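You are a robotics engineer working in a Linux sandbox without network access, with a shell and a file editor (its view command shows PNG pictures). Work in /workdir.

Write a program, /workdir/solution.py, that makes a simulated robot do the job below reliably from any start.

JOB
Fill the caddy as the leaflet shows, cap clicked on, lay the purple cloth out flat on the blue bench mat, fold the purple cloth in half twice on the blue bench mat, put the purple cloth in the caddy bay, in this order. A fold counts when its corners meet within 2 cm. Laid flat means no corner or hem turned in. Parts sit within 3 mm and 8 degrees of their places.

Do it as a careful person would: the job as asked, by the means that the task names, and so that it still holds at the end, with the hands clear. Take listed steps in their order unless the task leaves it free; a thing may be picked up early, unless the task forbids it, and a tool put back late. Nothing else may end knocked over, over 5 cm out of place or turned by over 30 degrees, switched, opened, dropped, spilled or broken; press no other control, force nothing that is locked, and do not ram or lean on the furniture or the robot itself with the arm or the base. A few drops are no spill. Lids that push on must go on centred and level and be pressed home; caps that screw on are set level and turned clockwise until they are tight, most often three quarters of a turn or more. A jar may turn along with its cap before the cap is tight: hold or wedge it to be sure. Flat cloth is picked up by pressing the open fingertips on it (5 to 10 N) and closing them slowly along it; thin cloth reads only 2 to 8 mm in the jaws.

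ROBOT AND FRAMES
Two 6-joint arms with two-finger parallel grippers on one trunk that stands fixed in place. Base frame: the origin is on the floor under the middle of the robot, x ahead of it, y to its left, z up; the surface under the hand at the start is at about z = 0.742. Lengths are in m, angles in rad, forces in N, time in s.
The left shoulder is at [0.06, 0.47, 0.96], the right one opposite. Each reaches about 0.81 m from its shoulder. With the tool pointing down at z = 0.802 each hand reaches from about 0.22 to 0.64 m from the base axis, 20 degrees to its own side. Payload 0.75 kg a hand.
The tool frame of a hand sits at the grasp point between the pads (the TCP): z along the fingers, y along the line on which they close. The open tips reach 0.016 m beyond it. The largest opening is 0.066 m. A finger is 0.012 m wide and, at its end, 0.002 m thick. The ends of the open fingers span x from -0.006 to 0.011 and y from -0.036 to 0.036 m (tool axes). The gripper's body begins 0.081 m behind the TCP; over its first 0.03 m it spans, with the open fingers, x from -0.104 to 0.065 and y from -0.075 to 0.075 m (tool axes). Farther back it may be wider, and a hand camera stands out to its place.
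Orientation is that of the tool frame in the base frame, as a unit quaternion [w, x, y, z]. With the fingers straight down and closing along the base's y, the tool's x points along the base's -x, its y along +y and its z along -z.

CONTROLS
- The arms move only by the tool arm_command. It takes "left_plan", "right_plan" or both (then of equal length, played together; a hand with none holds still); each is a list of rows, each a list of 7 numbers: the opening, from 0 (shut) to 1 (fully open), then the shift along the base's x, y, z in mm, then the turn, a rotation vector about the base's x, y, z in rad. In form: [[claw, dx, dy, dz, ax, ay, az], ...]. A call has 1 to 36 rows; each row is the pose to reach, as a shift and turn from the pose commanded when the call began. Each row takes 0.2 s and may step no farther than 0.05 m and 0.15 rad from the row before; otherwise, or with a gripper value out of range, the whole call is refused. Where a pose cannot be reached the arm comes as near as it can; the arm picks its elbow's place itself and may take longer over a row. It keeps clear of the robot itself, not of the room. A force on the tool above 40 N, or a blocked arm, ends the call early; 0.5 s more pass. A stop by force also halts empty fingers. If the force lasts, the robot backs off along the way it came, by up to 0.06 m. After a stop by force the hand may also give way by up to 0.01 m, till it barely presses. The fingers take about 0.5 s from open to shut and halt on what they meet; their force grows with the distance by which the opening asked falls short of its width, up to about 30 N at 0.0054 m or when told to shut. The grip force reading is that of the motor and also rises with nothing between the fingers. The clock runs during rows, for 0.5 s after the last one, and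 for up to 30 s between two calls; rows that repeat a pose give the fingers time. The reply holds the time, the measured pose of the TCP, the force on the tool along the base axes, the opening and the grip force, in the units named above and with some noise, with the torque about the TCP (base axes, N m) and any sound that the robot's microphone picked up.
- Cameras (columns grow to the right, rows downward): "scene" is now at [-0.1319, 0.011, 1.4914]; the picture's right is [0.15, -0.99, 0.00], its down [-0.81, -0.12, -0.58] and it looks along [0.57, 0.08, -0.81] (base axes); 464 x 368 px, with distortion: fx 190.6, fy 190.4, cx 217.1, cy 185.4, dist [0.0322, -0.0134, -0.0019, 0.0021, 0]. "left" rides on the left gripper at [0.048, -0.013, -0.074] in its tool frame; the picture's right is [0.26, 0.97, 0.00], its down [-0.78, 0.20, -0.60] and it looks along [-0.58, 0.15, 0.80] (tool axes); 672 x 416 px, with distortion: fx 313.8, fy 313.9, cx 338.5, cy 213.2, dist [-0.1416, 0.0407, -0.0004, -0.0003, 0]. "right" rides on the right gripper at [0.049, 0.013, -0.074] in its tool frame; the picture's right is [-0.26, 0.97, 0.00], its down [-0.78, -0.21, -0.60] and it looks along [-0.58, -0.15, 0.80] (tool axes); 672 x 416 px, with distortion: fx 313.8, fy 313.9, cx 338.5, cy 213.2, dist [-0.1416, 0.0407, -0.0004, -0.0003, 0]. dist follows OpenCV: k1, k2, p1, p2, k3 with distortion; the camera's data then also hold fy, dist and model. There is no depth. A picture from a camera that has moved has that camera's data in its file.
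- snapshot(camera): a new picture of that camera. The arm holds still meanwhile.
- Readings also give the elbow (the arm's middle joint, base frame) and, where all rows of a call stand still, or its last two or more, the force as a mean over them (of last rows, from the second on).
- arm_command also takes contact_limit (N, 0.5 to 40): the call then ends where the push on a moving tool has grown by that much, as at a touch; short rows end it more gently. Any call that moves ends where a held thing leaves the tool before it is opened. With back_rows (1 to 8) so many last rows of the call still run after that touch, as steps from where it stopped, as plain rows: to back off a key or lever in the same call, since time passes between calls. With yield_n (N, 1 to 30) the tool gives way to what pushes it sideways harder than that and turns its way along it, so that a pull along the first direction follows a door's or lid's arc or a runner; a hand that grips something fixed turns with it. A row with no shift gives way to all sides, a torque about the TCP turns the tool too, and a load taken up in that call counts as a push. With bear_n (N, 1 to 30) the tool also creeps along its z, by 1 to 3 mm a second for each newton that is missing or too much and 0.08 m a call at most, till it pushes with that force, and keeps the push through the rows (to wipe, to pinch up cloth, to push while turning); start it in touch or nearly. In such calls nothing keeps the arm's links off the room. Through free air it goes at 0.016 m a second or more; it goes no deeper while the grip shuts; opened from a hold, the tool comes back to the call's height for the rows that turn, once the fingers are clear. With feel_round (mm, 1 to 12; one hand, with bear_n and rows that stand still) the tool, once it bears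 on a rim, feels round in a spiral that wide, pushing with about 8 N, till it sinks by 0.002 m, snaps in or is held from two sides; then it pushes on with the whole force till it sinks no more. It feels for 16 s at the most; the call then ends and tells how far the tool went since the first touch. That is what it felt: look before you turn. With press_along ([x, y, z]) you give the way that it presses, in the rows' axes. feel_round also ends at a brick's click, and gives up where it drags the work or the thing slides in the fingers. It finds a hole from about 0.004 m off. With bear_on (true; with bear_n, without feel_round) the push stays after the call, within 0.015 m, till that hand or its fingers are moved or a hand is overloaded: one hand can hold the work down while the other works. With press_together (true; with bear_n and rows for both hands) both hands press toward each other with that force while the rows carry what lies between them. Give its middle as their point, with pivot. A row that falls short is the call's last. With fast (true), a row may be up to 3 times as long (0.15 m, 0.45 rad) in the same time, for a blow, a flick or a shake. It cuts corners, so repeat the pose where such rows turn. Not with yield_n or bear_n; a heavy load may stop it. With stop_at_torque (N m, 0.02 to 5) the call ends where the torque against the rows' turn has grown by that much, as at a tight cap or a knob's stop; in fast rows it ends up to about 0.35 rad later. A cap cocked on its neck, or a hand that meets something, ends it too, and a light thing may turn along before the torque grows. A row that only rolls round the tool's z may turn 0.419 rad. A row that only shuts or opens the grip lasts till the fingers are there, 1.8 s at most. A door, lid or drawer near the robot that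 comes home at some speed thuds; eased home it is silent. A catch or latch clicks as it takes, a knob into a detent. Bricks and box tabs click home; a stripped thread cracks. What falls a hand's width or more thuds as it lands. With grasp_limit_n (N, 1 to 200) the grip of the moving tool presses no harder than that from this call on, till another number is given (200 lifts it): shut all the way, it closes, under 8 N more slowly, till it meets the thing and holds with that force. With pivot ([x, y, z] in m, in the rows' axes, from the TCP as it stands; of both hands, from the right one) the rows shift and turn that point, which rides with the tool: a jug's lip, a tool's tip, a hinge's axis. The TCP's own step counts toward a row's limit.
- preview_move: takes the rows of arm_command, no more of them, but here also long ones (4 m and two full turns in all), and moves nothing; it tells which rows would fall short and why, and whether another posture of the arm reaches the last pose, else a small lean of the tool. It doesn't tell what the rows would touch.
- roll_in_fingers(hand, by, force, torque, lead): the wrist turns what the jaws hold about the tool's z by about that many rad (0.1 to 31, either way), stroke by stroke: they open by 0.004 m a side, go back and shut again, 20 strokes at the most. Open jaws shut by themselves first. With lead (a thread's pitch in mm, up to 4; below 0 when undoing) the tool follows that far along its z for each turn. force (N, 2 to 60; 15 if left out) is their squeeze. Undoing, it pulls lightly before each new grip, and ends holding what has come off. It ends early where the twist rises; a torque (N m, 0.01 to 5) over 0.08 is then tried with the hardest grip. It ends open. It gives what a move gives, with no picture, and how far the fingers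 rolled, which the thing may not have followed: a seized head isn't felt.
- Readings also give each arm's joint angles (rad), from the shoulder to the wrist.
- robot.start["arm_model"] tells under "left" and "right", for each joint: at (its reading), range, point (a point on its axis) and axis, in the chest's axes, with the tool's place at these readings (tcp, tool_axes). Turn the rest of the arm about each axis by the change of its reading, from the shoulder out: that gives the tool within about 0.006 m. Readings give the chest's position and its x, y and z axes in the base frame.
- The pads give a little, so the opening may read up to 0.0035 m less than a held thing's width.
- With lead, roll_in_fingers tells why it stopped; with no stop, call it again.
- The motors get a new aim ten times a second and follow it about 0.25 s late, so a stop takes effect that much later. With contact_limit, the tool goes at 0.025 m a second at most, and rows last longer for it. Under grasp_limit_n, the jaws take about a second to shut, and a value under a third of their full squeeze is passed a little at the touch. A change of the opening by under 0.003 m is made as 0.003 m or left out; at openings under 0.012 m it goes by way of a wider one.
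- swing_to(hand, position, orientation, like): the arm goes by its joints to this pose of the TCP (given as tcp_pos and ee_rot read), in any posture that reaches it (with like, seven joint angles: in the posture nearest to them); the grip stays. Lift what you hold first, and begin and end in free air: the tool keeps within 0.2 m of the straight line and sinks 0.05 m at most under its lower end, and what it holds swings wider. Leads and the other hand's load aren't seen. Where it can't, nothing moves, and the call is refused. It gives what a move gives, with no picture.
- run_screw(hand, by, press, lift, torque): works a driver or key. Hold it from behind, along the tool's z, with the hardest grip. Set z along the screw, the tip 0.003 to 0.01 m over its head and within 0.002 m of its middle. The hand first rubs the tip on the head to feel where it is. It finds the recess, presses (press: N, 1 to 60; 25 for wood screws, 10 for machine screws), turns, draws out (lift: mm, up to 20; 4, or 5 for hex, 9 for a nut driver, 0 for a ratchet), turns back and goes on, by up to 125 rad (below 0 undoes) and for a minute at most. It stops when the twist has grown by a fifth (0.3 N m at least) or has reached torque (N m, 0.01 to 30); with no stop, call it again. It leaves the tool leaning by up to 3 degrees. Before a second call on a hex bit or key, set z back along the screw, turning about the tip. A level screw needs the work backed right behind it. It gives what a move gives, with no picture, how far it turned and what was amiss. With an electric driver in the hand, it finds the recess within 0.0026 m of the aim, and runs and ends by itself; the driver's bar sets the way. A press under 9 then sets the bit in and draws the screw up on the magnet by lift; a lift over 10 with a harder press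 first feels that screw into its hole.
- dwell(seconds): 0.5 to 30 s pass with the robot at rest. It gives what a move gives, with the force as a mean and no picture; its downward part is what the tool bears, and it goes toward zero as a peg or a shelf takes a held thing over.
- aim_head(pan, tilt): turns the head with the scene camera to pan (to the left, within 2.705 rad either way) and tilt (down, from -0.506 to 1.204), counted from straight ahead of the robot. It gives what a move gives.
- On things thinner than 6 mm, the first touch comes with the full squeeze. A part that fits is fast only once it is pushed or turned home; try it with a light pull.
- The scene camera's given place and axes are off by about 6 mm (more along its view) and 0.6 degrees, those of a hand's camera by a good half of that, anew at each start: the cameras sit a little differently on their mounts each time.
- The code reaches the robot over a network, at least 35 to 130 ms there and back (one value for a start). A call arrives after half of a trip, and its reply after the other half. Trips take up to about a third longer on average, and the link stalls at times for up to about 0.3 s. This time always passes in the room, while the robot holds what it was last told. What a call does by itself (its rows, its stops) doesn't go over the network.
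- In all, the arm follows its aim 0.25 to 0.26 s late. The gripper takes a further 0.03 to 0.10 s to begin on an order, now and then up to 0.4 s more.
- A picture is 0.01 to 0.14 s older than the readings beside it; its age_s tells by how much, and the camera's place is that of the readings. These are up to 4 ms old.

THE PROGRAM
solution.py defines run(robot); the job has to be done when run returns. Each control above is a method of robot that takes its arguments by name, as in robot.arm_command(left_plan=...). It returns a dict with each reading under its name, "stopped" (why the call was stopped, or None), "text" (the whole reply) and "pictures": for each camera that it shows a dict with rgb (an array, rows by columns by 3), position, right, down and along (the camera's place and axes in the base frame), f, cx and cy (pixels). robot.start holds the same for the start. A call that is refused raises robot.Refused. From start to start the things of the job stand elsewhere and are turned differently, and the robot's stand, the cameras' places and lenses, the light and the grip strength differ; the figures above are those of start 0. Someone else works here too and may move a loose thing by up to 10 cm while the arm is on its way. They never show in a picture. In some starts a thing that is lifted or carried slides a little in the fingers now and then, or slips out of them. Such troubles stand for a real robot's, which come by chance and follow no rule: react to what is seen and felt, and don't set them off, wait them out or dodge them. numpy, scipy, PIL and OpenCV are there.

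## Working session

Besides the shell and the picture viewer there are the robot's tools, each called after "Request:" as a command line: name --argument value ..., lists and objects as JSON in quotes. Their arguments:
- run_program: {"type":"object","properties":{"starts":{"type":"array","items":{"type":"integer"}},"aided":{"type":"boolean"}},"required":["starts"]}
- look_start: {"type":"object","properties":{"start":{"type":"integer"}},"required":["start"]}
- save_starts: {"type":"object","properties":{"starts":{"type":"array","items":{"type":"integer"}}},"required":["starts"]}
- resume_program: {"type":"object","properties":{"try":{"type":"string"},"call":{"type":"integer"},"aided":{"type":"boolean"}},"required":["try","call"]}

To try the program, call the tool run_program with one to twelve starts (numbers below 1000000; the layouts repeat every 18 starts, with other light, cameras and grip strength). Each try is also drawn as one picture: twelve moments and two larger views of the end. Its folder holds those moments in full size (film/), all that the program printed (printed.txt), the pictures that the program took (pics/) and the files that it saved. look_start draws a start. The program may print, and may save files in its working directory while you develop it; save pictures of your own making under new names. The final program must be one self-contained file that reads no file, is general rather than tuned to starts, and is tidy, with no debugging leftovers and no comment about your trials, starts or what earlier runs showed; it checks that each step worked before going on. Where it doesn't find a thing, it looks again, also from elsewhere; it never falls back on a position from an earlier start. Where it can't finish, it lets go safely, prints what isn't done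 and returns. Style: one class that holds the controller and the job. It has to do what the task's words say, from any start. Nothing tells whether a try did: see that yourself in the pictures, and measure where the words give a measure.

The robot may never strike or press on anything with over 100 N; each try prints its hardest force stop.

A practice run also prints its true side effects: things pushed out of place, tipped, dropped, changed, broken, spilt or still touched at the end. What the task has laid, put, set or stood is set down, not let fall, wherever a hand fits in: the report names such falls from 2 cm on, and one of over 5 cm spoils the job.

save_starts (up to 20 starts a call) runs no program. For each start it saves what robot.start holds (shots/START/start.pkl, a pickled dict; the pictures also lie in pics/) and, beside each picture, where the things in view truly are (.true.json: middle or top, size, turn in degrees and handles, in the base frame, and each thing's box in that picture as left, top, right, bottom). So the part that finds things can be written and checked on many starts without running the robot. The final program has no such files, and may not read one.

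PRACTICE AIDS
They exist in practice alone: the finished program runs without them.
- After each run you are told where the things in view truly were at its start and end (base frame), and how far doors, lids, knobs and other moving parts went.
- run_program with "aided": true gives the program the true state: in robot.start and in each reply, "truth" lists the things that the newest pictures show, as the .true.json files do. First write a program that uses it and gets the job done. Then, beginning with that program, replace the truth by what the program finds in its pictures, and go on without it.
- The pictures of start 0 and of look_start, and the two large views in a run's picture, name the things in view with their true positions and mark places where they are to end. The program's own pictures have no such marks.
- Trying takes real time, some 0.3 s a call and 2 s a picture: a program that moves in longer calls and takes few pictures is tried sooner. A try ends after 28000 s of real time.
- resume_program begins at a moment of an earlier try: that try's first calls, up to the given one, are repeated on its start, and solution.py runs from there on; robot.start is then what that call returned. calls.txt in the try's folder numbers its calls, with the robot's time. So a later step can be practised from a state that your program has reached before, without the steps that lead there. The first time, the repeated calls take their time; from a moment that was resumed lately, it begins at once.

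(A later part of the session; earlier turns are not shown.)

```bash
cd /workdir; wc -l src/*.py dev/cl.py dev/rec.py dev/e45.py; cat dev/mk.sh; cat dev/e45.py; cat src/80_fold.py
```

```text
   254 src/10_geom.py
   265 src/20_vision.py
   101 src/30_cloth_vision.py
   330 src/40_robot.py
   181 src/50_parts.py
   215 src/60_cloth.py
   162 src/70_spread.py
   115 src/80_fold.py
    29 src/85_stow.py
    27 dev/cl.py
    52 dev/rec.py
    14 dev/e45.py
  1745 total
#!/bin/sh
cd /workdir; cat src/*.py dev/rec.py dev/cl.py dev/$1.py > solution.py; python3 -m py_compile solution.py && echo built
def closelook(job,far):
    job.travel('left',job.viewpoint('left',ring(far,0.03),np.arange(-1.2,1.3,0.4))); job.look('left')
def folds(job,r,S):
    near,along=job.folding_place(); job.fold_once(S,near,along); far,along=job.fold_again(near,along); across=-leftward(along)
    job.look('left'); mism(job,'released'); uv(job,along,across,far)
    job.stroke_corner(far,along,0.014); job.set_grip('left',1.0); job.look('left'); mism(job,'stroked'); uv(job,along,across,far)
    o=job.view_cloth('left',job.cloth)
    job.stow(o.centre+0.074*across,-across)
    o=job.view_cloth('right',job.cloth); mism(job,'stowed'); uv(job,np.array([1,0]),np.array([0,1]),job.bay())
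def main(r):
    job=CaddyJob(r); r.job=job
    job.survey(); job.survey_left()
    S=job.lay_flat(); print('DONE flat',len(r.log)-1,((S-truec(job)[np.argmin(np.linalg.norm(S[:,None]-truec(job)[:,:2],axis=2),1),:2])*1000).round().astype(int).tolist(),((truec(job)[:,2]-BENCH)*1000).round())
    folds(job,r,S)

    # ------------------------------------------------------------ folding

    def folding_place(self):
        """Where the cloth folded once suits both hands best: the near end of its open hem, and that hem's direction."""
        angle, x, y = (grid.ravel() for grid in np.meshgrid(
            np.arange(0.1, 1.3, 0.05), np.arange(0.2, 0.4, 0.005), np.arange(-0.2, 0.2, 0.005)))
        along, across = np.c_[np.sin(angle), np.cos(angle)], np.c_[np.cos(angle), -np.sin(angle)]

        def spot(far, wide):
            return np.c_[x, y] + (far * along + wide * across) * CLOTH / 2

        def reach(side, far, wide):
            return np.linalg.norm(spot(far, wide) - self.arms[side].points[0][:2], axis=1)
        margins = [x - 0.245, 0.61 - reach("left", 0.1, 0.1), 0.69 - reach("left", 1.9, 0.95),
                   0.725 - reach("right", 1.85, 0.95), 0.67 - reach("right", 1.5, 0.85),
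                   self.from_leaflet(spot(2, 1)) - 0.005, self.from_leaflet(spot(2.4, 0.5)),
                   np.linalg.norm(spot(0, 1.5) - self.parts["bottle"][:2, 3], axis=1) - 0.09]
        for far in (0, 1, 2):
            margins += [0.012 - outside(self.landmark("mat"), MAT_HALF, spot(far, wide)) for wide in (0, 1)]
            margins += [outside(self.landmark("caddy"), CADDY_HALF, spot(far / 2, 1)) - 0.025]
        best = np.argmin(np.exp(-np.array(margins) / 0.008).sum(0) + 0.5 * (angle - 0.9) ** 2)
        return spot(0, 0)[best], along[best]

    def fold_once(self, corners, near, along):
        """Lift the sheet by the middles of its side hems and lay it down doubled; the right hand keeps its hold."""
        middles = dict(zip(SIDES, (corners[[0, 3]] + corners[[1, 2]]) / 2))
        inward = {side: unit(middles[OTHER[side]] - middles[side]) for side in SIDES}
        touches = self.handiest({side: self.touches(side, middles[side] + 0.014 * inward[side], heading_of(inward[side]), flips=[0])
                                 for side in SIDES})
        for side in SIDES:
            self.hover(side, touches[side])
            shift = (self.edge_near(side, middles[side]) - middles[side]) @ inward[side] * inward[side]
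            touches[side].pose = shifted(touches[side].pose, (*shift, 0))
        half = np.linalg.norm(carry(touches["left"].pose, TIP) - carry(touches["right"].pose, TIP)) / 2
        across, centre, yaw, end_yaw = -leftward(along), corners.mean(0), heading_of(inward["left"]), heading_of(-along)
        end = near + CLOTH / 2 * along + (CLOTH / 2 - 0.012) * across
        stations = [self.between_hands(centre + share * (end - 0.185 * across - centre), 0.16 - 0.015 * share, yaw + share * (end_yaw - yaw), half)
                    for share in np.linspace(0, 1, 4)]
        stations += [self.between_hands(end - back * across, height, end_yaw, half, lead)
                     for back, height, lead in ((0.18, 0.135, 0), (0.11, 0.107, 0), (0.035, 0.04, -0.3), (0, 0.018, -0.3))]
        paths = self.plan(stations)
        self.pinch({side: touch.pose for side, touch in touches.items()})
        self.bring(paths)
        self.cloth = near + CLOTH / 2 * (along + across / 2)
        self.release(["left"])
        self.lift(["left"])

    def open_corner(self, outline, place, along, across):
        """The outermost corner of the layers near a place, whose hems run from it in these two directions."""
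        points = outline.points[outline.seen & (np.linalg.norm(outline.points - place, axis=1) < 0.045)]
        if len(points) < 12:
            raise Trouble("a corner of the folded cloth is not in its place")
        return sum(direction * np.percentile(points @ direction, 8) for direction in (along, across))

    def take_corners(self, near, along):
        """Pin both layers at their near corner, curl their edge up round the fingertip with the right hand, and grip it."""
        across, heading, crease = -leftward(along), heading_of(along), self.tips("right")
        bite = INSET * across + (0.021 - PEEL / 2) * along
        ways = self.handiest({"left": self.touches("left", near + bite, heading - np.pi / 2, PEEL / 2 * along, PEEL),
                              "right": self.holds("right", crease, heading - 0.3, -0.6 * across, 80)})
        self.bring({"right": [ways["right"].pose]})
        self.hover("left", ways["left"], PEEL)
        ways["left"].place = self.open_corner(self.close_up("left", near), near, along, across) + bite
        self.pin("left", ways["left"], along)
        self.bear({"left": np.zeros((2, 6))}, force=7, bear_on=True)
        pin = self.tips("left") + np.r_[along, 0] * PEEL / 2
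        length, stays = np.linalg.norm((self.tips("right") - pin)[:2]) + 0.002, [SimpleNamespace(pose=self.tool("left"), cost=0)]
        peeling = [self.holds("right", pin + length * (np.cos(rise) * bearing(heading - np.pi / 2 + swing) + np.sin(rise) * UP),
                              heading - 0.3 - 0.4 * swing, -0.55 * across - 0.3 * swing * along, 120)
                   for rise, swing in ((0.45, 0.15), (0.7, 0.6), (0.7, 1.1))]
        self.bring({"right": self.plan([{"left": stays, "right": holds} for holds in peeling])["right"]})
        self.scoop("left", along)

    def fold_again(self, near, along):
        """Carry the near end of the doubled cloth over to its far end: its crease in the right hand, its corners in the left."""
        across, crease, views = -leftward(along), self.tips("right")[:2], []
        for corner in (near + CLOTH * along, near):
            self.travel("left", self.viewpoint("left", ring(corner, 0.06), np.arange(-1.2, 1.3, 0.4)), grip=1.0)
            views.append(self.look("left"))
        outline = cloth_outline(views)
        if outline is None:
            raise Trouble("the folded cloth is not to be seen")
        near, far = self.open_corner(outline, near, along, across), self.open_corner(outline, near + CLOTH * along, -along, across)
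        length, along = np.linalg.norm(far - near), unit(far - near)
        across, heading = -leftward(along), heading_of(along)
        mism(self,f'half {length:.3f} {(crease[:2]-near)@across:.3f}')
        self.take_corners(near, along)
        start = self.tips("left")[:2]

        def over(*steps):
            ends = far + INSET * across - 0.017 * along, crease + along * ((far - crease) @ along - 0.025)
            return self.plan([{
                "left": self.holds("left", above(start + share * (ends[0] - start), height), heading - np.pi / 2,
                                   0.3 * across - 0.64 * max(2 * share - 1, -0.2) * along),
                "right": self.holds("right", above(crease + share * (ends[1] - crease), height + 0.006),
                                    heading - np.pi * min(share + 0.04, 1), -0.45 * across, 80)} for share, height in steps])
        self.bring(over((0.3, 0.085), (0.5, 0.10)))
        try:
            far = self.open_corner(self.close_up("left", far), far, -along, across)
        except Trouble:
            print('ACT far corner unseen')
        self.bring(over((0.7, 0.08), (0.9, 0.04), (1, 0.018)))
        self.cloth = far + CLOTH / 4 * (across - along)
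        self.release(SIDES, 0.3)
        self.move({side: [shifted(self.tool(side), UP * 0.02 - 0.04 * self.tool(side)[:3, 2])] for side in SIDES}, step=0.015)
        return far, along

    def stroke_corner(self, far, along, height):
        """Pass the shut fingers low over the packet's corners, which lays down what still stands up."""
        across = -leftward(along)
        self.move(self.plan([{"left": self.holds("left", above(far + 0.012 * across + beyond * along, level), heading_of(along) - np.pi / 2,
                                                 0.1 * across + 0.1 * along)}
                             for beyond, level in ((-0.05, 0.055), (-0.055, height), (0.02, height), (0.025, 0.06))]),
                  step=0.01, grips={"left": 0.0})
```

```bash
cd /workdir; cat src/60_cloth.py
```

```text
    # ------------------------------------------------------------ seeing the cloth

    def survey_left(self):
        """Learn how the left arm truly stands."""
        mat = self.landmark("mat")
        sights = [(carry(mat, (-0.22, 0.3, 0)), (-0.6, -0.3)), (carry(mat, (-0.02, 0.3, 0)), (0.3, 0.6)),
                  (carry(mat, (-0.15, -0.05, 0)), (0.2, 0.5)), (self.landmark("caddy")[:3, 3], (-0.4, 0, 0.4))]
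        self.park("right")
        self.calibrate("left", [self.viewpoint("left", ring(point, 0.1), swings) for point, swings in sights])

    def viewpoint(self, side, points, swings):
        """The pose from which the hand's camera sees most of these points on the bench, and steeply."""
        arm, points = self.arms[side], np.c_[points, np.full(len(points), BENCH)]
        lens = self.make_view(side, arm.first_picture)
        clear = cv2.erode(finger_mask(lens, arm.mount, OPENING, 4), np.ones((21, 21), np.uint8), borderValue=0)
        centre, options = (points.min(0) + points.max(0)) / 2, []
        for swing, lean, rise, height in product(swings, np.arange(-0.3, 0.85, 0.1), (0.1, 0.3), (0.27, 0.33, 0.39)):
            camera = tool_pose((0, 0, 0), self.heading(side, centre) + swing, lean) @ arm.mount
            ray = camera[:3, :3] @ (0, -rise, 1)
            camera = frame(centre + ray * height / ray[2], camera[:3, :3])
            past_trunk = points[:, 0] + (camera[0, 3] - points[:, 0]) * (TRUNK_TOP - BENCH) / height > TRUNK_FRONT + 0.015
            shown = sample(clear, project(lens, points, camera)) * past_trunk
            options.append((shown.mean() - 0.4 * np.linalg.norm(ray[:2] / ray[2]), camera @ np.linalg.inv(arm.mount)))
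        obstacles = self.obstacles(arm=OTHER[side])
        for _, pose in sorted(options, key=lambda option: -option[0]):
            if self.reaches(side, pose) and self.clearance(obstacles, hand_points(OPENING), [pose]) > 0.025:
                return pose
        raise Trouble("there is no way to look at the cloth")

    def view_cloth(self, side, centre):
        """Take pictures of the cloth from above until its whole outline is seen."""
        views, wanted = [], ring(centre, 0.16)
        self.park(OTHER[side])
        for swings in ((-0.7, -0.4), (0.4, 0.7), *[np.arange(-1.2, 1.3, 0.4)] * 2):
            self.travel(side, self.viewpoint(side, wanted, swings), grip=1.0)
            views.append(self.look(side))
            outline = cloth_outline(views)
            if outline is None or (len(views) > 1 and outline.seen.mean() > 0.99):
                break
            unseen = outline.points[~outline.seen]
            wanted = np.vstack([outline.points[::8 if len(views) == 1 else 40], unseen, unseen + 0.03 * unit(unseen - outline.centre)])
        seen_cloth(self, views, outline)
        return outline

    def find_cloth(self):
        """The cloth's outline: looked for where it was last, then with the head, then all over the bench."""
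        for place in (self.cloth, None, (0.35, 0.0), (0.4, 0.3), (0.4, -0.3)):
            if place is None:
                for side in SIDES:
                    self.park(side)
                glimpse = cloth_outline([self.snapshot("scene")], cell=0.003)
                place = glimpse and glimpse.centre
            outline = None if place is None else self.view_cloth("left" if place[1] > -0.12 else "right", np.array(place))
            if outline:
                self.cloth = outline.centre
                return outline
        raise Trouble("the cloth is nowhere to be seen")

    def close_up(self, side, place, reach=0.12):
        """The cloth's outline round a place, from close by and as the arm's readings place it."""
        view = self.look(side)
        view.pose = self.tool(side) @ self.arms[side].mount
        outline = cloth_outline([view], place - reach, place + reach, 0.001)
        if outline is None or np.linalg.norm(outline.points[outline.seen] - place, axis=1).min(initial=1) > 0.025:
            raise Trouble("the cloth is not where it was")
        return outline

    def edge_near(self, side, place):
        """The point of the cloth's edge that is nearest to a place."""
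        outline = self.close_up(side, place)
        points = outline.points[outline.seen]
        return points[np.argmin(np.linalg.norm(points - place, axis=1))]

    # ------------------------------------------------------------ handling the cloth

    def tips(self, side):
        return carry(self.tool(side), TIP)

    def touches(self, side, place, heading, stroke=(0, 0), gap=PINCH, flips=(0, 1)):
        """The ways to set the fingertips on a place, closing across a heading, and draw them along; the handiest first."""
        obstacles, points, found = self.obstacles(), hand_points(gap), []
        for flip, lean in product(flips, np.arange(-0.6, 0.65, 0.1)):
            pose = hold_pose(above(place, 0.002), heading, flip, lean)
            way = [shifted(pose, lift) for lift in (UP * 0.07, UP * 0.004, (*stroke, 0.004), (*stroke, 0.07))]
            room = self.clearance(obstacles, points, way, 0.035) if self.reaches(side, *way) else 0
            if room > 0.003:
                cost = abs(lean - 0.1 * (-1) ** flip) + 0.15 * abs(posture(self.arms[side], pose)[5]) + 2 * ramp(room, 0.011, 0.003)
                found.append(SimpleNamespace(pose=pose, place=place, heading=heading, flip=flip, lean=lean, cost=cost))
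        return sorted(found, key=lambda touch: touch.cost)

    def holds(self, side, point, heading, aim, count=40):
        """The ways to hold cloth at a point, first those where the fingers slant most nearly by a level vector."""
        obstacles, points, found = self.obstacles(), hand_points(0.01), []
        wanted = np.arcsin([bearing(heading)[:2] @ aim, cross(bearing(heading), aim)])
        for cost, lean, tilt in sorted((np.abs(slant - wanted) @ (1, 1.5), *slant)
                                       for slant in product(np.arange(-0.7, 0.75, 0.1), repeat=2)):
            pose = hold_pose(point, heading, self.arms[side].flip, lean, tilt)
            if self.reaches(side, pose) and self.clearance(obstacles, points, [shifted(pose, UP * 0.01)]) > 0.012:
                found.append(SimpleNamespace(pose=pose, cost=cost))
                if len(found) == count:
                    break
        return found

    @staticmethod
    def handiest(options):
        """The handiest of each hand's ways that leave room between the hands."""
        points = hand_points(PINCH)
        for ways in sorted(product(*options.values()), key=lambda ways: sum(way.cost for way in ways)):
            hands = [carry(way.pose, points) for way in ways]
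            if len(hands) == 1 or cKDTree(hands[0]).query(hands[1], distance_upper_bound=HAND_ROOM)[0].min() > HAND_ROOM:
                return dict(zip(options, ways))
        raise Trouble("the hands cannot get there")

    def between_hands(self, centre, height, yaw, half, lead=0.0):
        """The ways to hold cloth taut along a yaw, from left to right, with the fingers slanting to its left by lead."""
        along = bearing(yaw)[:2]
        return {side: self.holds(side, above(centre - sign * half * along, height), yaw + (sign < 0) * np.pi,
                                 0.15 * sign * along + lead * leftward(along)) for side, sign in zip(SIDES, (1, -1))}

    def plan(self, stations):
        """Each hand's path through stations, from the ways to be at each."""
        stations = [self.handiest(options) for options in stations]
        return {side: [station[side].pose for station in stations] for side in stations[0]}

    def bring(self, paths, step=0.015):
        """Carry the cloth along paths and check that the fingers still hold it."""
        if not self.move(paths, step) or min(self.gap(side) for side in paths) < 0.0008:
            raise Trouble("the cloth was not carried all the way")

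    def hover(self, side, touch, gap=PINCH):
        self.arms[side].flip = touch.flip
        self.travel(side, shifted(touch.pose, UP * 0.06), grip=gap / OPENING)

    def bear(self, changes, grips=None, force=6, **options):
        """Keep the fingertips pressed down through rows of shifts and turns about them."""
        commands = {}
        for side, rows in changes.items():
            arm = self.arms[side]
            tips = chain(arm, arm.command)[0] @ frame(TIP)
            commands[side] = [joint_angles(arm, nudge(tips, row) @ frame(-TIP), arm.command)[0] for row in rows]
        return self.send(commands, grips, bear_n=force, press_along=[0, 0, -1], **options)

    def press(self, poses, force=6):
        """Set the fingertips down and press them on the cloth, each pair as level as its pose asks."""
        self.move({side: [shifted(pose, UP * 0.015)] for side, pose in poses.items()}, step=0.015)
        self.move({side: [shifted(pose, UP * -0.007)] for side, pose in poses.items()}, step=0.006, free=False)
        print('     down',[((self.tool(side)-pose)[:3,3]*1000).round(1) for side,pose in poses.items()])
        if max(np.linalg.norm((self.tool(side) - pose)[:3, 3]) for side, pose in poses.items()) > 0.02:
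            raise Trouble("the fingers did not get down to the cloth")
        self.bear({side: np.zeros((4, 6)) for side in poses}, force=force)
        for _ in range(3):
            errors = {side: self.tool(side)[2, 1] - pose[2, 1] for side, pose in poses.items() if self.gap(side) > 0.02}
            turns = {side: np.cross(UP, self.tool(side)[:3, 1]) * (error + 0.004 * np.sign(error))
                     for side, error in errors.items() if abs(error) > 0.007}
            if turns:
                self.bear({side: [np.r_[0, 0, 0, change]] * 3 for side, change in turns.items()}, force=force)

    def lift(self, sides, height=0.07):
        self.move({side: [shifted(self.tool(side), UP * height)] for side in sides}, step=0.015)

    def pinch(self, poses, force=6):
        """Press the open fingertips on the cloth, close them slowly along it and lift it a little."""
        self.press(poses, force)
        for _ in range(4):
            gaps = {side: self.gap(side) for side in poses}
            count = int(max(gaps.values()) / 0.0045) + 1
            grips = {side: np.r_[np.linspace(gap / OPENING, 0, count + 1)[1:], 0] for side, gap in gaps.items()}
            if self.bear({side: np.zeros((count + 1, 6)) for side in poses}, grips, force):
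                break
        self.lift(poses, 0.03)
        print('    pinched',[self.gap(side) for side in poses])
        if min(self.gap(side) for side in poses) < 0.001:
            raise Trouble("the pinch took no cloth")

    def pin(self, side, touch, inward):
        """Press one fingertip on the cloth and the other on the bare mat beside its edge."""
        tilt = 0.06 * np.sign(cross(bearing(touch.heading), inward))
        self.press({side: hold_pose(above(touch.place, 0.003), touch.heading, touch.flip, touch.lean, tilt)}, 7)

    def scoop(self, side, inward):
        """Sweep the cloth's edge up against the fingertip that pins it, and lift it a little."""
        inward = np.r_[inward, 0]

        def pin():
            return self.tips(side) @ inward + self.gap(side) / 2
        anchor, lead = pin(), 0.010
        for _ in range(12):
            gap = self.gap(side)
            gaps = gap - np.array([0, 1, 1, 1]) * (0.007 if gap > 0.0195 else gap)
            shifts = lead + (gap - gaps[-1]) * np.array([0, 0.4, 0.5, 0.5])
            done = self.bear({side: np.outer(shifts, np.r_[inward, 0, 0, 0])}, {side: gaps / OPENING}, 7)
            slip = anchor - pin()
            print('     pin',round(-slip*1000,1),self.gap(side))
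            lead = slip * (1.2 if slip > 0 else 0.7) + 0.010 * (not done)
            if done and gaps[-1] == 0 and self.reading[side + "_finger_force"] > 17:
                break
        self.go(side, shifted(self.tool(side), UP * 0.025 + inward * 0.008), step=0.015)
        print('    pinched scoop',self.gap(side))
        if self.gap(side) < 0.001:
            raise Trouble("the scoop took no cloth")

    def release(self, sides, opening=0.45):
        self.send({side: [self.arms[side].command] * 4 for side in sides}, dict.fromkeys(sides, np.arange(1, 5) / 4 * opening))

    def put_down(self):
        """Lower any cloth that the hands hold, let go of it and rise."""
        holding = [side for side in SIDES if 0.0008 < self.gap(side) < 0.016]
        if holding:
            self.move({side: [shifted(self.tool(side), UP * min(BENCH + 0.035 - self.tips(side)[2], 0))] for side in holding},
                      step=0.02, contact_limit=15)
            self.release(holding)
        low = [side for side in SIDES if self.tips(side)[2] < BENCH + 0.06]
        if low:
            self.lift(low)
```

```bash
cd /workdir; cat src/70_spread.py src/85_stow.py dev/cl.py; sed -n 1,101p src/30_cloth_vision.py
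```

```text
    # ------------------------------------------------------------ laying the cloth flat

    def sheet_place(self):
        """Where the middle of the flat cloth's near hem belongs."""
        x, y = self.belief[self.slots["mat"]][:2]
        return np.array([x - MAT_HALF[0] + 0.004, np.clip(0, y + 0.09, y + 0.175)])

    def lay_flat(self):
        """Work the cloth until it lies flat on the mat; return its corners."""
        for attempt in range(1, 9):
            try:
                outline = self.find_cloth()
                corners = quadrangle(outline)
                if outline.area>0.9*CLOTH**2 and lies_flat(outline, corners) and outside(self.landmark("mat"), MAT_HALF, corners).max() < 0.006:
                    return corners
                self.smooth_out(outline) or (attempt % 7 and self.hang_out(outline)) or self.drag_out(outline)
            except Trouble as trouble:
                print('TROUBLE',trouble)
                self.put_down()
        raise Trouble("the cloth does not lie flat on the mat")

    def freshness(self, corner):
        """Less for a corner each time that taking it has left it where it was."""
        return 0.4 ** sum(np.linalg.norm(corner.point - point) < 0.012 for point in self.spent)

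    def corner_touches(self, side, corner, hem, bite, flips=(0, 1)):
        """The ways to take a corner with the fingers closing along one of its hems; bite is their middle's place along both."""
        along = corner.hems[hem]
        across = leftward(along) * np.sign(cross(along, corner.inward))
        return self.touches(side, corner.point + bite[0] * along + bite[1] * across, heading_of(across), flips=flips)

    def aim_at_corner(self, side, touch, corner, hem, bite):
        """Go over a corner and correct the touch by a close look."""
        self.spent.append(corner.point)
        self.hover(side, touch)
        for seen in cloth_corners(self.close_up(side, corner.point)):
            if np.linalg.norm(seen.point - corner.point) < 0.022 and seen.inward @ corner.inward > 0.85:
                return min(self.corner_touches(side, seen, hem, bite, [touch.flip]), default=touch,
                           key=lambda other: abs(other.lean - touch.lean))
        return touch

    def drag_out(self, outline):
        """Pinch a corner and drag the cloth by it to where both hands reach, which draws its hems straight."""
        side, sign, hem = ("left", 1, 1) if outline.centre[1] > -0.1 else ("right", -1, 0)
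        goal, bite = np.array([0.29, -0.06 * sign]), PINCH_BITE

        def promise(corner):
            leading = unit(corner.point - outline.centre) @ unit(goal - outline.centre)
            shadow = np.roll(outline.shadow, 12 - corner.index)[:25].mean()
            return self.freshness(corner) * (0.1 + corner.score) * np.exp(2 * leading - 3 * shadow)
        for corner in sorted(cloth_corners(outline), key=promise, reverse=True):
            for touch in self.corner_touches(side, corner, hem, bite)[:1]:
                self.park(OTHER[side])
                report(self,'DRAG',[corner])
                self.pinch({side: self.aim_at_corner(side, touch, corner, hem, bite).pose})
                heading = touch.heading + np.clip((1.1 * sign - touch.heading + np.pi) % (2 * np.pi) - np.pi, -1, 1)
                end = self.handiest({side: self.touches(side, goal, heading, flips=[touch.flip])})[side].pose
                detour = [shifted(end, (0.06, 0.26 * sign, 0.25))] * int(np.linalg.norm(corner.point - goal) < 0.12)
                self.bring({side: [shifted(self.tool(side), UP * 0.015), *detour, shifted(end, UP * 0.025)]}, 0.02)
                self.cloth = goal + (0.06, 0.14 * sign)
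                self.unpinch(side, end, 0.03 * bearing(heading - sign * np.pi / 2))
                return True
        raise Trouble("no corner of the cloth can be reached")

    def unpinch(self, side, pose, shift):
        """Set pinched cloth down and open the fingers along it as they shift, so that the ridge lies flat again."""
        shares = np.linspace(0.1, 1, 10)
        self.press({side: pose}, 3)
        self.bear({side: np.outer(shares, np.r_[shift, 0, 0, 0])}, {side: shares * PINCH / OPENING}, 3)
        self.lift([side])

    def hang_out(self, outline):
        """Take both ends of a hem, let the cloth hang and lay it down again; False if no hem can be taken."""
        spread = outline.area > 0.65 * CLOTH ** 2

        def promise(hem):
            return hem.score * np.prod([self.freshness(end) for end in hem.ends]) * (1 - 0.6 * spread * hem.along[1])
        for hem in sorted((hem for hem in cloth_hems(outline) if promise(hem) > (0.02 if spread else 0.1)), key=promise, reverse=True):
            ends = dict(zip(SIDES, (0, 1) if hem.along @ (0.3, -1) > 0 else (1, 0)))
            clean = spread and hem.length > CLOTH - 0.015 and min(end.score for end in hem.ends) > 0.2
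            bite = SCOOP_BITE if clean else PINCH_BITE
            try:
                touches = self.handiest({side: self.corner_touches(side, hem.ends[end], 1 - end, bite, [0]) for side, end in ends.items()})
            except Trouble:
                continue
            report(self,f'HANG {clean} {promise(hem):.2f}',hem.ends)
            for side in SIDES[::-1]:
                touches[side] = self.aim_at_corner(side, touches[side], hem.ends[ends[side]], 1 - ends[side], bite)
            laying = self.laying_inwards() if clean else self.laying_outwards(0.01 if ends["right"] else -0.03)
            lifting = self.plan([*self.lifting(touches["left"].place, touches["right"].place), laying[0]])
            laying = self.plan(laying[1:])
            if clean:
                for side, end in ends.items():
                    self.pin(side, touches[side], hem.ends[end].hems[1 - end])
                    self.scoop(side, hem.ends[end].hems[1 - end])
            else:
                self.pinch({side: touch.pose for side, touch in touches.items()})
            self.bring(lifting, 0.02)
            self.take_reading(self.robot.dwell(seconds=2))
            self.bring(laying, 0.012)
            self.cloth = self.sheet_place() + (0.18, 0)
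            self.release(SIDES)
            self.lift(SIDES)
            return True
        return False

    def lifting(self, left, right):
        """The stations on the way up with a hem that is taken at two places."""
        yaw = (heading_of(right - left) + 1.5 * np.pi) % (2 * np.pi) - 1.5 * np.pi
        centre, start, goal = (left + right) / 2, np.linalg.norm(right - left) / 2, self.sheet_place() + (0.17, 0)
        return [self.between_hands(centre + share * (goal - centre), 0.08 + 0.12 * share, yaw - share * (yaw + np.pi / 2),
                                   start + share * (max(start, 0.125) - start)) for share in (0.2, 0.6, 1)]

    def laying_outwards(self, room):
        """The stations that lay a hanging cloth away from the robot, as far ahead as the leaflet leaves room."""
        ahead, half, drop = np.array([1.0, 0.0]), CLOTH / 2 - 0.011, CLOTH - 0.03
        for spare in np.arange(0.08 if self.sheet_place()[0] < 0.24 else 0.03, 0, -0.01):
            near = self.sheet_place() + spare * ahead
            end = self.between_hands(near + (drop + 0.002) * ahead, 0.02, -np.pi / 2, half, 0.55)
            hem = near + np.outer((-0.5, 0, 0.5), (0, CLOTH)) + CLOTH * ahead
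            if all(ways and ways[0].cost < 0.7 for ways in end.values()) and self.from_leaflet(hem).min() > room:
                break
        back = min(spare, 0.025)
        print('ACT spare',round(spare,2))
        return [self.between_hands(near + along * ahead, height, -np.pi / 2, half, lead) for along, height, lead in
                ((-back, drop + 0.003, 0), (-back - 0.01, drop - 0.022, 0), (drop - 0.065, 0.06, 0.55), (drop - 0.025, 0.026, 0.55))] + [end]

    def laying_inwards(self):
        """The stations that brush a hanging cloth's lower hem over the mat and lay the cloth down towards the robot."""
        for spare in np.arange(0.076, 0.02, -0.01):
            near = self.sheet_place() + (spare, 0)
            if near[0] < 0.25 and self.from_leaflet(near + np.outer((-0.5, 0, 0.5), (0, CLOTH)) + (CLOTH, 0)).min() > 0:
                break
        stations = [self.between_hands(near + (along, 0), height, -np.pi / 2, CLOTH / 2 - 0.006, lead) for along, height, lead in
                    ((0.37, 0.30, 0.3), (0.335, 0.29, 0.3), (0.28, 0.255, 0.1), (0.09, 0.07, -0.3), (0.04, 0.03, -0.4), (0, 0.022, -0.4))]
        return stations if all(stations[0].values()) else stations[1:]

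    def from_leaflet(self, places):
        """How far places lie from the leaflet's foot."""
        return outside(self.leaflet @ frame((LEAFLET_FOOT / 2, 0, 0)), (LEAFLET_FOOT / 2, LEAFLET_HALF), places)

    def smooth_out(self, outline):
        """Draw a nearly flat cloth by near corners too close to be taken, which unrolls its far hem; False if it cannot help."""
        place = self.sheet_place()
        for hem in cloth_hems(outline):
            corners = np.array([end.point for end in hem.ends])
            if (outline.area > 0.65 * CLOTH ** 2 and hem.along[1] < -0.95 and hem.score > 0.4
                    and corners[:, 0].min() < 0.235 and corners[:, 0].mean() > place[0] + 0.015):
                goals = place + np.outer((1, -1), (0, hem.length / 2 + 0.004))
                strokes = dict(zip(SIDES, np.clip(goals - corners, (-0.1, -0.02), (0, 0.02))))
                touches = self.handiest({side: self.touches(side, corner + (0.025, inset), 0.0, strokes[side], 0.0)
                                         for side, corner, inset in zip(SIDES, corners, (-0.015, 0.015))})
                report(self,f'SMOOTH {strokes}',hem.ends)
                for side in SIDES:
                    self.hover(side, touches[side], 0.0)
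                self.press({side: touch.pose for side, touch in touches.items()}, 5)
                self.bear({side: np.outer(np.linspace(0, 1, 16)[1:], np.r_[stroke, np.zeros(4)]) for side, stroke in strokes.items()}, force=5)
                self.lift(SIDES)
                self.cloth = place + (0.15, 0)
                return True
        return False

    # ------------------------------------------------------------ stowing

    def bay(self):
        """The middle of the caddy's bay."""
        return carry(self.landmark("caddy"), (BAY_MIDDLE, 0, 0))[:2]

    def stow(self, middle, inward):
        """Take the packet by the middle of its first crease, carry it over the rim and lay it into the bay."""
        heading = heading_of(inward) - np.pi / 2
        touch = self.handiest({"right": self.touches("right", middle + (STOW / 2 - OVERHANG) * inward, heading,
                                                     STOW / 2 * inward, STOW, [0])})["right"]
        self.park("left")
        self.hover("right", touch, STOW)
        touch.place = touch.place + (self.edge_near("right", middle) - middle) @ inward * inward
        self.pin("right", touch, inward)
        self.scoop("right", inward)
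        mism(self,'scooped')
        start, bay, axes = self.tips("right")[:2], self.bay(), self.landmark("caddy")[:2, :2]
        yaw, entry = heading_of(axes[:, 0]), bay + 0.16 * axes[:, 1]
        stations = [self.holds("right", above(start + share * (entry - start), 0.13), heading + share * (yaw - heading), np.zeros(2))
                    for share in (0.05, 0.5, 1)]
        stations += [self.holds("right", above(bay + along * axes[:, 1], height), yaw, trail * axes[:, 1])
                     for along, height, trail in ((0.13, 0.095, 0.2), (0.08, 0.07, 0.45), (0.02, 0.055, 0.5), (-0.025, 0.035, 0.5), (-0.043, 0.02, 0.45))]
        self.bring(self.plan([{"right": ways} for ways in stations]))
        mism(self,'laid'); uv(self,axes[:,0],axes[:,1],bay)
        self.cloth = bay
        self.release(["right"], 0.3)
        self.go("right", shifted(self.tool("right"), UP * 0.03 - 0.06 * self.tool("right")[:3, 2]), step=0.015)
def truec(job):
    return np.array(job.robot.truth['purple cloth']['own_corners'])
def seen_cloth(job,views,o):
    r=job.robot; t=r.truth.get('purple cloth',{})
    print('VIEWS',','.join(map(str,[k for k,x in enumerate(r.log) if x[0]=='snapshot'][-len(views):])),'area',o and round(o.area/CLOTH**2,2),'true',t.get('lies_open'),'seen',o and round(o.seen.mean(),2))
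def report(job,what,cs):
    if 'purple cloth' not in job.robot.truth: return print('ACT',what)
    C=truec(job)[:,:2]; print('ACT',what,[(int(np.argmin(np.linalg.norm(C-c.point,axis=1))),round(np.linalg.norm(C-c.point,axis=1).min()*1000)) for c in cs])
def mism(job,label=''):
    if 'purple cloth' not in job.robot.truth: return
    C=truec(job); D=sorted(round(float(np.linalg.norm(C[i]-C[j])*1000)) for i in range(4) for j in range(i)); print('MISMATCH',label,D,'z',((C[:,2]-BENCH)*1000).round().astype(int).tolist())
def uv(job,u,v,o): print('   uv',[(round((c[:2]-o)@u*1000),round((c[:2]-o)@v*1000),round((c[2]-BENCH)*1000)) for c in truec(job)])
def rel(job,side,cs,u):
    C=truec(job); t=job.tips(side); return [[round(1000*v) for v in ((C[c,:2]-t[:2])@u,(C[c,:2]-t[:2])@leftward(u),C[c,2]-t[2])] for c in cs]
def scoop2(self,side,touch,inward,final,force=7,tilt=0.06,keep=0.0):
    inward=np.r_[inward,0]; tilt=tilt*np.sign(cross(bearing(touch.heading),inward))
    self.press({side:hold_pose(above(touch.place,0.003),touch.heading,touch.flip,touch.lean,tilt)},force)
    pin=lambda: self.tips(side)@inward+self.gap(side)/2
    anchor,lead=pin(),0.010; tr=[]
    for _ in range(9):
        gap=self.gap(side); last=gap<0.0195
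        gaps=gap-np.array([0,1,1,1])*(0.007 if not last else gap-final)
        shifts=lead+(gap-gaps[-1])*np.array([0,0.4,0.5,0.5])*(1-keep*last)
        done=self.bear({side:np.outer(shifts,np.r_[inward,0,0,0])},{side:gaps/OPENING},force)
        slip=anchor-pin(); lead=slip*(1.2 if slip>0 else 0.7)+0.010*(not done); tr.append(round(-slip*1000))
        if done and last: break
    return tr


def cloth_outline(views, low=(0.08, -0.6), high=(0.76, 0.7), cell=0.0015):
    """The cloth's outline on the bench, anticlockwise in even steps, and where the pictures confirm it."""
    grid = ground_grid(low, high, cell, BENCH + 0.002)
    cloth, bare = 0.0, 0.0
    for view in views:
        pixels = project(view, grid)
        weight = sample(view.clear, pixels) * (0.3 / np.linalg.norm(grid - view.pose[:3, 3], axis=-1)) ** 3
        purple = sample(view.maps["purple"], pixels)
        cloth = cloth + weight * purple
        bare = bare + weight * (1 - purple) * sample(np.maximum(view.maps["mat"], view.maps["light"]), pixels)
    mask = (cloth > 1.2 * bare + 0.01).astype(np.uint8)
    contours = cv2.findContours(cv2.morphologyEx(mask, cv2.MORPH_OPEN, np.ones((3, 3), np.uint8)),
                                cv2.RETR_EXTERNAL, cv2.CHAIN_APPROX_NONE)[0]
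    contour = max(contours, key=cv2.contourArea, default=None)
    if contour is None or cv2.contourArea(contour) * cell ** 2 < 0.001:
        return None
    points = gaussian_filter1d(contour[:, 0, ::-1] * cell + low, 1.0, axis=0, mode="wrap")
    lengths = np.r_[0, np.cumsum(np.linalg.norm(np.roll(points, -1, 0) - points, axis=1))]
    points = np.transpose([np.interp(np.arange(0, lengths[-1], STITCH), lengths[:-1], values, period=lengths[-1])
                           for values in points.T])
    along = unit(np.roll(points, -2, 0) - np.roll(points, 2, 0))
    outward = np.c_[along[:, 1], -along[:, 0]]
    seen = sample(bare.astype(np.float32), ((points + 0.005 * outward - low) / cell)[:, ::-1]) > 0.01
    return SimpleNamespace(points=points + cell / 2 * outward, seen=seen, shadow=shadow_beside(views, points, outward),
                           area=cv2.contourArea(contour) * cell ** 2,
                           centre=np.argwhere(cv2.drawContours(0 * mask, [contour], 0, 1, -1)).mean(0) * cell + low)


def shadow_beside(views, points, outward):
    """How much darker the bench is just outside an outline: little by a thin hem, more by a thick fold."""
    probes = points[:, None] + outward[:, None] * np.array([0.005, 0.008, 0.021, 0.026])[:, None]
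    pixels = [project(view, np.dstack([probes, np.full(probes.shape[:2], BENCH)])) for view in views]
    shown = np.array([sample(view.clear, at).min(1) > 0.99 for view, at in zip(views, pixels)])
    drops = np.array([np.log(sample(view.rgb, at).sum(-1) + 20) @ (-0.5, -0.5, 0.5, 0.5) for view, at in zip(views, pixels)])
    return np.sum(np.clip(drops, -0.1, 0.4) * shown, 0) / np.maximum(shown.sum(0), 1)


def cloth_corners(outline):
    """The points of an outline that may be corners, best first, each with its hems' directions and straight lengths."""
    points, count = outline.points, len(outline.points)
    ahead, behind = unit(np.roll(points, -6, 0) - points), unit(np.roll(points, 6, 0) - points)
    bend = np.pi - np.arctan2(cross(ahead, behind), np.sum(ahead * behind, 1)) % (2 * np.pi)
    corners = []
    for index in np.flatnonzero((bend > 0.8) & (bend == maximum_filter1d(bend, 11, mode="wrap"))):
        hems, runs, anchors = [], [], []
        for way in (1, -1):
            stretch = points[(index + way * np.arange(2, count // 2)) % count]
            seen = np.cumprod(outline.seen[(index + way * np.arange(2, count // 2)) % count])
            run = 6
            while run < seen.sum() and np.abs(cross(stretch[:run] - stretch[0], unit(stretch[run] - stretch[0]))).max() < 0.0025:
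                run += 1
            near = stretch[:min(run - 1, 20)]
            direction = np.linalg.svd(near - near.mean(0))[2][0]
            hems.append(direction * np.sign(direction @ (near[-1] - near[0])))
            runs.append((run + 2) * STITCH * seen[5])
            anchors.append(near.mean(0))
        angle = np.arctan2(cross(*hems), hems[0] @ hems[1])
        if not 0.35 < angle < 2.3:
            continue
        point = anchors[0] + hems[0] * cross(anchors[1] - anchors[0], hems[1]) / cross(*hems)
        blunt = np.linalg.norm(point - points[index])
        score = (np.exp(-((angle - np.pi / 2) / 0.3) ** 2 / 2) * ramp(blunt, 0.012, 0.003)
                 * np.prod(0.3 + 0.7 * ramp(np.array(runs), 0.015, 0.06)))
        corners.append(SimpleNamespace(point=point if blunt < 0.005 else points[index], index=index, hems=np.array(hems),
                                       runs=np.array(runs), angle=angle, score=score, inward=unit(hems[0] + hems[1])))
    return sorted(corners, key=lambda corner: -corner.score)

def cloth_hems(outline):
    """Pairs of corners, anticlockwise, that may be the ends of one hem, best first."""
    hems, count = [], len(outline.points)
    for first, second in permutations(cloth_corners(outline), 2):
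        stretch = (first.index + np.arange((second.index - first.index) % count)) % count
        length, along = np.linalg.norm(second.point - first.point), unit(second.point - first.point)
        bow = np.abs(cross(outline.points[stretch] - first.point, along)).max()
        score = ((first.score * second.score) ** 0.25 * ramp(length, 0.15, 0.27) * ramp(length, 0.33, 0.3)
                 * ramp(bow, 0.11, 0.03) * np.exp(-10 * max(outline.shadow[stretch].mean(), 0)))
        hems.append(SimpleNamespace(ends=(first, second), length=length, along=along, bow=bow, score=score))
    return sorted(hems, key=lambda hem: -hem.score)


def quadrangle(outline):
    """The corners of the four straight sides that fit an outline best, anticlockwise from the far left one."""
    yaw = np.radians((cv2.minAreaRect(outline.points.astype(np.float32))[2] + 45) % 90 - 45)
    tips = np.argmax(outline.points @ bearing(yaw + np.pi / 4 + np.arange(4) * np.pi / 2)[:, :2].T, 0)
    lines = []
    for start, end in zip(tips, np.roll(tips, -1)):
        side = np.roll(outline.points, -start, 0)[:(end - start) % len(outline.points) + 1]
        lines.append(cv2.fitLine(side.astype(np.float32), cv2.DIST_L1, 0, 1e-5, 1e-4).reshape(2, 2).astype(float))
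    return np.array([anchor + along * cross(last_anchor - anchor, last) / (cross(along, last) + 1e-9)
                     for (along, anchor), (last, last_anchor) in zip(lines, np.roll(lines, 1, 0))])


def lies_flat(outline, corners):
    """Whether an outline is the cloth's full square, with no corner or hem turned in."""
    sides = np.linalg.norm(corners - np.roll(corners, 1, 0), axis=1)
    blunt = cKDTree(outline.points).query(corners)[0]
    print('FLAT?',(sides*1000).round(),(blunt*1000).round(1))
    return outline.area > 0.96 * CLOTH ** 2 and outline.seen.mean() > 0.9 and sides.min() > CLOTH - 0.009 and blunt.max() < 0.0065
```

```bash
cd /workdir; sed -i 's/blunt.max() < 0.0065/blunt.max() < 0.009/' src/30_cloth_vision.py; sed -i 's/range(1, 9):/range(1, 10):/' src/70_spread.py; sh dev/mk.sh e45; cat dev/acts.sh dev/snaps.sh; cat dev/rec.py
```

```text
built
#!/bin/sh
# acts.sh RUN START [head]
grep -E '^(CAL|   uv|VIEWS|ACT|TROUBLE|MISMATCH|FLAT|DONE|    pinched|    travel)|stopped|short' /workdir/runs/$(printf %03d $1)_start$2/log.txt | sed -E 's/np.float64//g; s/array//g; s/^VIEWS /V/; s/ area / a/; s/ true / t/; s/ seen 1.0//; s/^ACT //; s/ +pinched/p/; s/^ *(#[0-9]+).* w=[0-9.]+ /\1 /; s/TROUBLE /T:/' | sed -E "s#SMOOTH .*#SMOOTH#; s#stopped in row . .(left|right) hand.: the held.*#HL#; s#\. # #g" | cut -c1-${4:-70} | head -${3:-99} | tr '\n' '|' | sed 's/|V/\nV/g'; echo
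#!/bin/sh
# snaps.sh RUN START skip cols
cd /workdir; K=$(grep -E "^  #[0-9]+ snapshot" runs/$(printf %03d $1)_start$2/log.txt | awk '{print substr($1,2)}' | tail -n +$((1+${3:-0})) | head -${5:-99} | tr '\n' ',' | sed 's/,$//'); cd dev; python3 z.py $1:$2 $K ${4:-4} 1400

# ---- development harness
import pickle, time, builtins
np.set_printoptions(precision=4,suppress=True,linewidth=200)
_f=open('log.txt','w')
def print(*a,**k): builtins.print(*a,**k,file=_f,flush=True)
def dumps_state(job):
    d={k:v for k,v in vars(job).items() if k not in('robot','reading','views')}
    d['arms']={h:SimpleNamespace(**{k:v for k,v in vars(a).items() if k!='first_picture'}) for h,a in job.arms.items()}
    return pickle.dumps(d)
class Rec:
    def __init__(s,robot):
        s.robot=robot; s.start=robot.start; s.Refused=robot.Refused; s.log=[]; s.truth={}; s.job=None; s.keep('start',{},robot.start)
    def keep(s,name,kw,r):
        for t in r.get('truth') or []: s.truth[t['name']]=t
        r=dict(r)
        if 'pictures' in r: r['pictures']={c:dict(p,rgb=cv2.imencode('.png',np.ascontiguousarray(p['rgb'][...,::-1]))[1].tobytes()) for c,p in r['pictures'].items()}
        if s.job is not None: r['state']=dumps_state(s.job)
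        s.log.append((name,kw,r))
    def __getattr__(s,name):
        def f(**kw):
            t=time.time(); r=getattr(s.robot,name)(**kw); r['wall']=time.time()-t
            s.keep(name,kw,r)
            if 'clock' in r:
                keys=('clock','left_','right_','chest','head pan')
                extra=' | '.join(l for l in r['text'].split('\n') if not l.startswith(keys) and 'joints allow' not in l)
                hs=[h for h in SIDES if h+'_plan' in kw]
                print(f"  #{len(s.log)-1} t={r['clock']} {name}",*[f"{h[0]} n={len(kw[h+'_plan'])} p={r[h+'_tcp_pos']} F={r[h+'_contact_force']} gap={r[h+'_finger_gap']} gf={r[h+'_finger_force']}" for h in hs],{k:v for k,v in kw.items() if not k.endswith('_plan')} or '',f"w={r['wall']:.1f}",extra[:300])
            else: print(f"  #{len(s.log)-1} {name} {kw if name=='snapshot' else ''}")
            return r
        return f
    def save(s): pickle.dump(s.log,open('log.pkl','wb'))
def run(robot):
    r=Rec(robot)
    try: main(r)
    except Exception:
        import traceback; traceback.print_exc(file=_f); builtins.print(traceback.format_exc().strip().split("\n")[-1][-100:])
    finally: r.save()
_B=[[0.642,-0.187],[0.648,-0.327],[0.667,-0.368],[0.497,-0.221],[0.631,-0.42],[0.647,-0.424],[0.472,-0.297],[0.524,-0.116],[0.514,-0.4],[0.522,-0.335],[0.729,-0.419],[0.661,-0.244],[0.5,-0.089],[0.531,-0.405],[0.588,-0.456],[0.437,-0.096],[0.549,-0.109],[0.605,-0.136]]
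def layout(r): return int(np.argmin(np.linalg.norm(np.array(_B)-r.truth['screen cleaner bottle']['centre'][:2],axis=1)))
def corners(r):
    c=r.truth['purple cloth']; C=np.array(c['own_corners']); print('CLOTH',C.round(3).tolist(),'sides',np.linalg.norm(C-np.roll(C,-1,0),axis=1).round(3),{k:v for k,v in c.items() if k not in('name','centre','corners','own_corners','box')}); return C
def resumed(r,run,start,call):
    """job with the state saved at a snapshot of an earlier try; call counts in that try's own log"""
    log=pickle.load(open(f'/workdir/runs/{run:03d}_start{start}/log.pkl','rb'))
    job=CaddyJob.__new__(CaddyJob); job.__dict__.update(pickle.loads(log[call][2]['state'])); job.robot=r; r.job=job
    job.reading=next((x[2] for x in log[call::-1] if 'left_tcp_pos' in x[2]))
    first=pickle.load(open(f'/workdir/shots/{start%18}/start.pkl','rb'))
    for h,a in job.arms.items(): a.first_picture=a.first_picture if hasattr(a,'first_picture') else first['pictures'][h]
    for x in log[:call+1]:
        for t in x[2].get('truth') or []: r.truth[t['name']]=t
    return job
```

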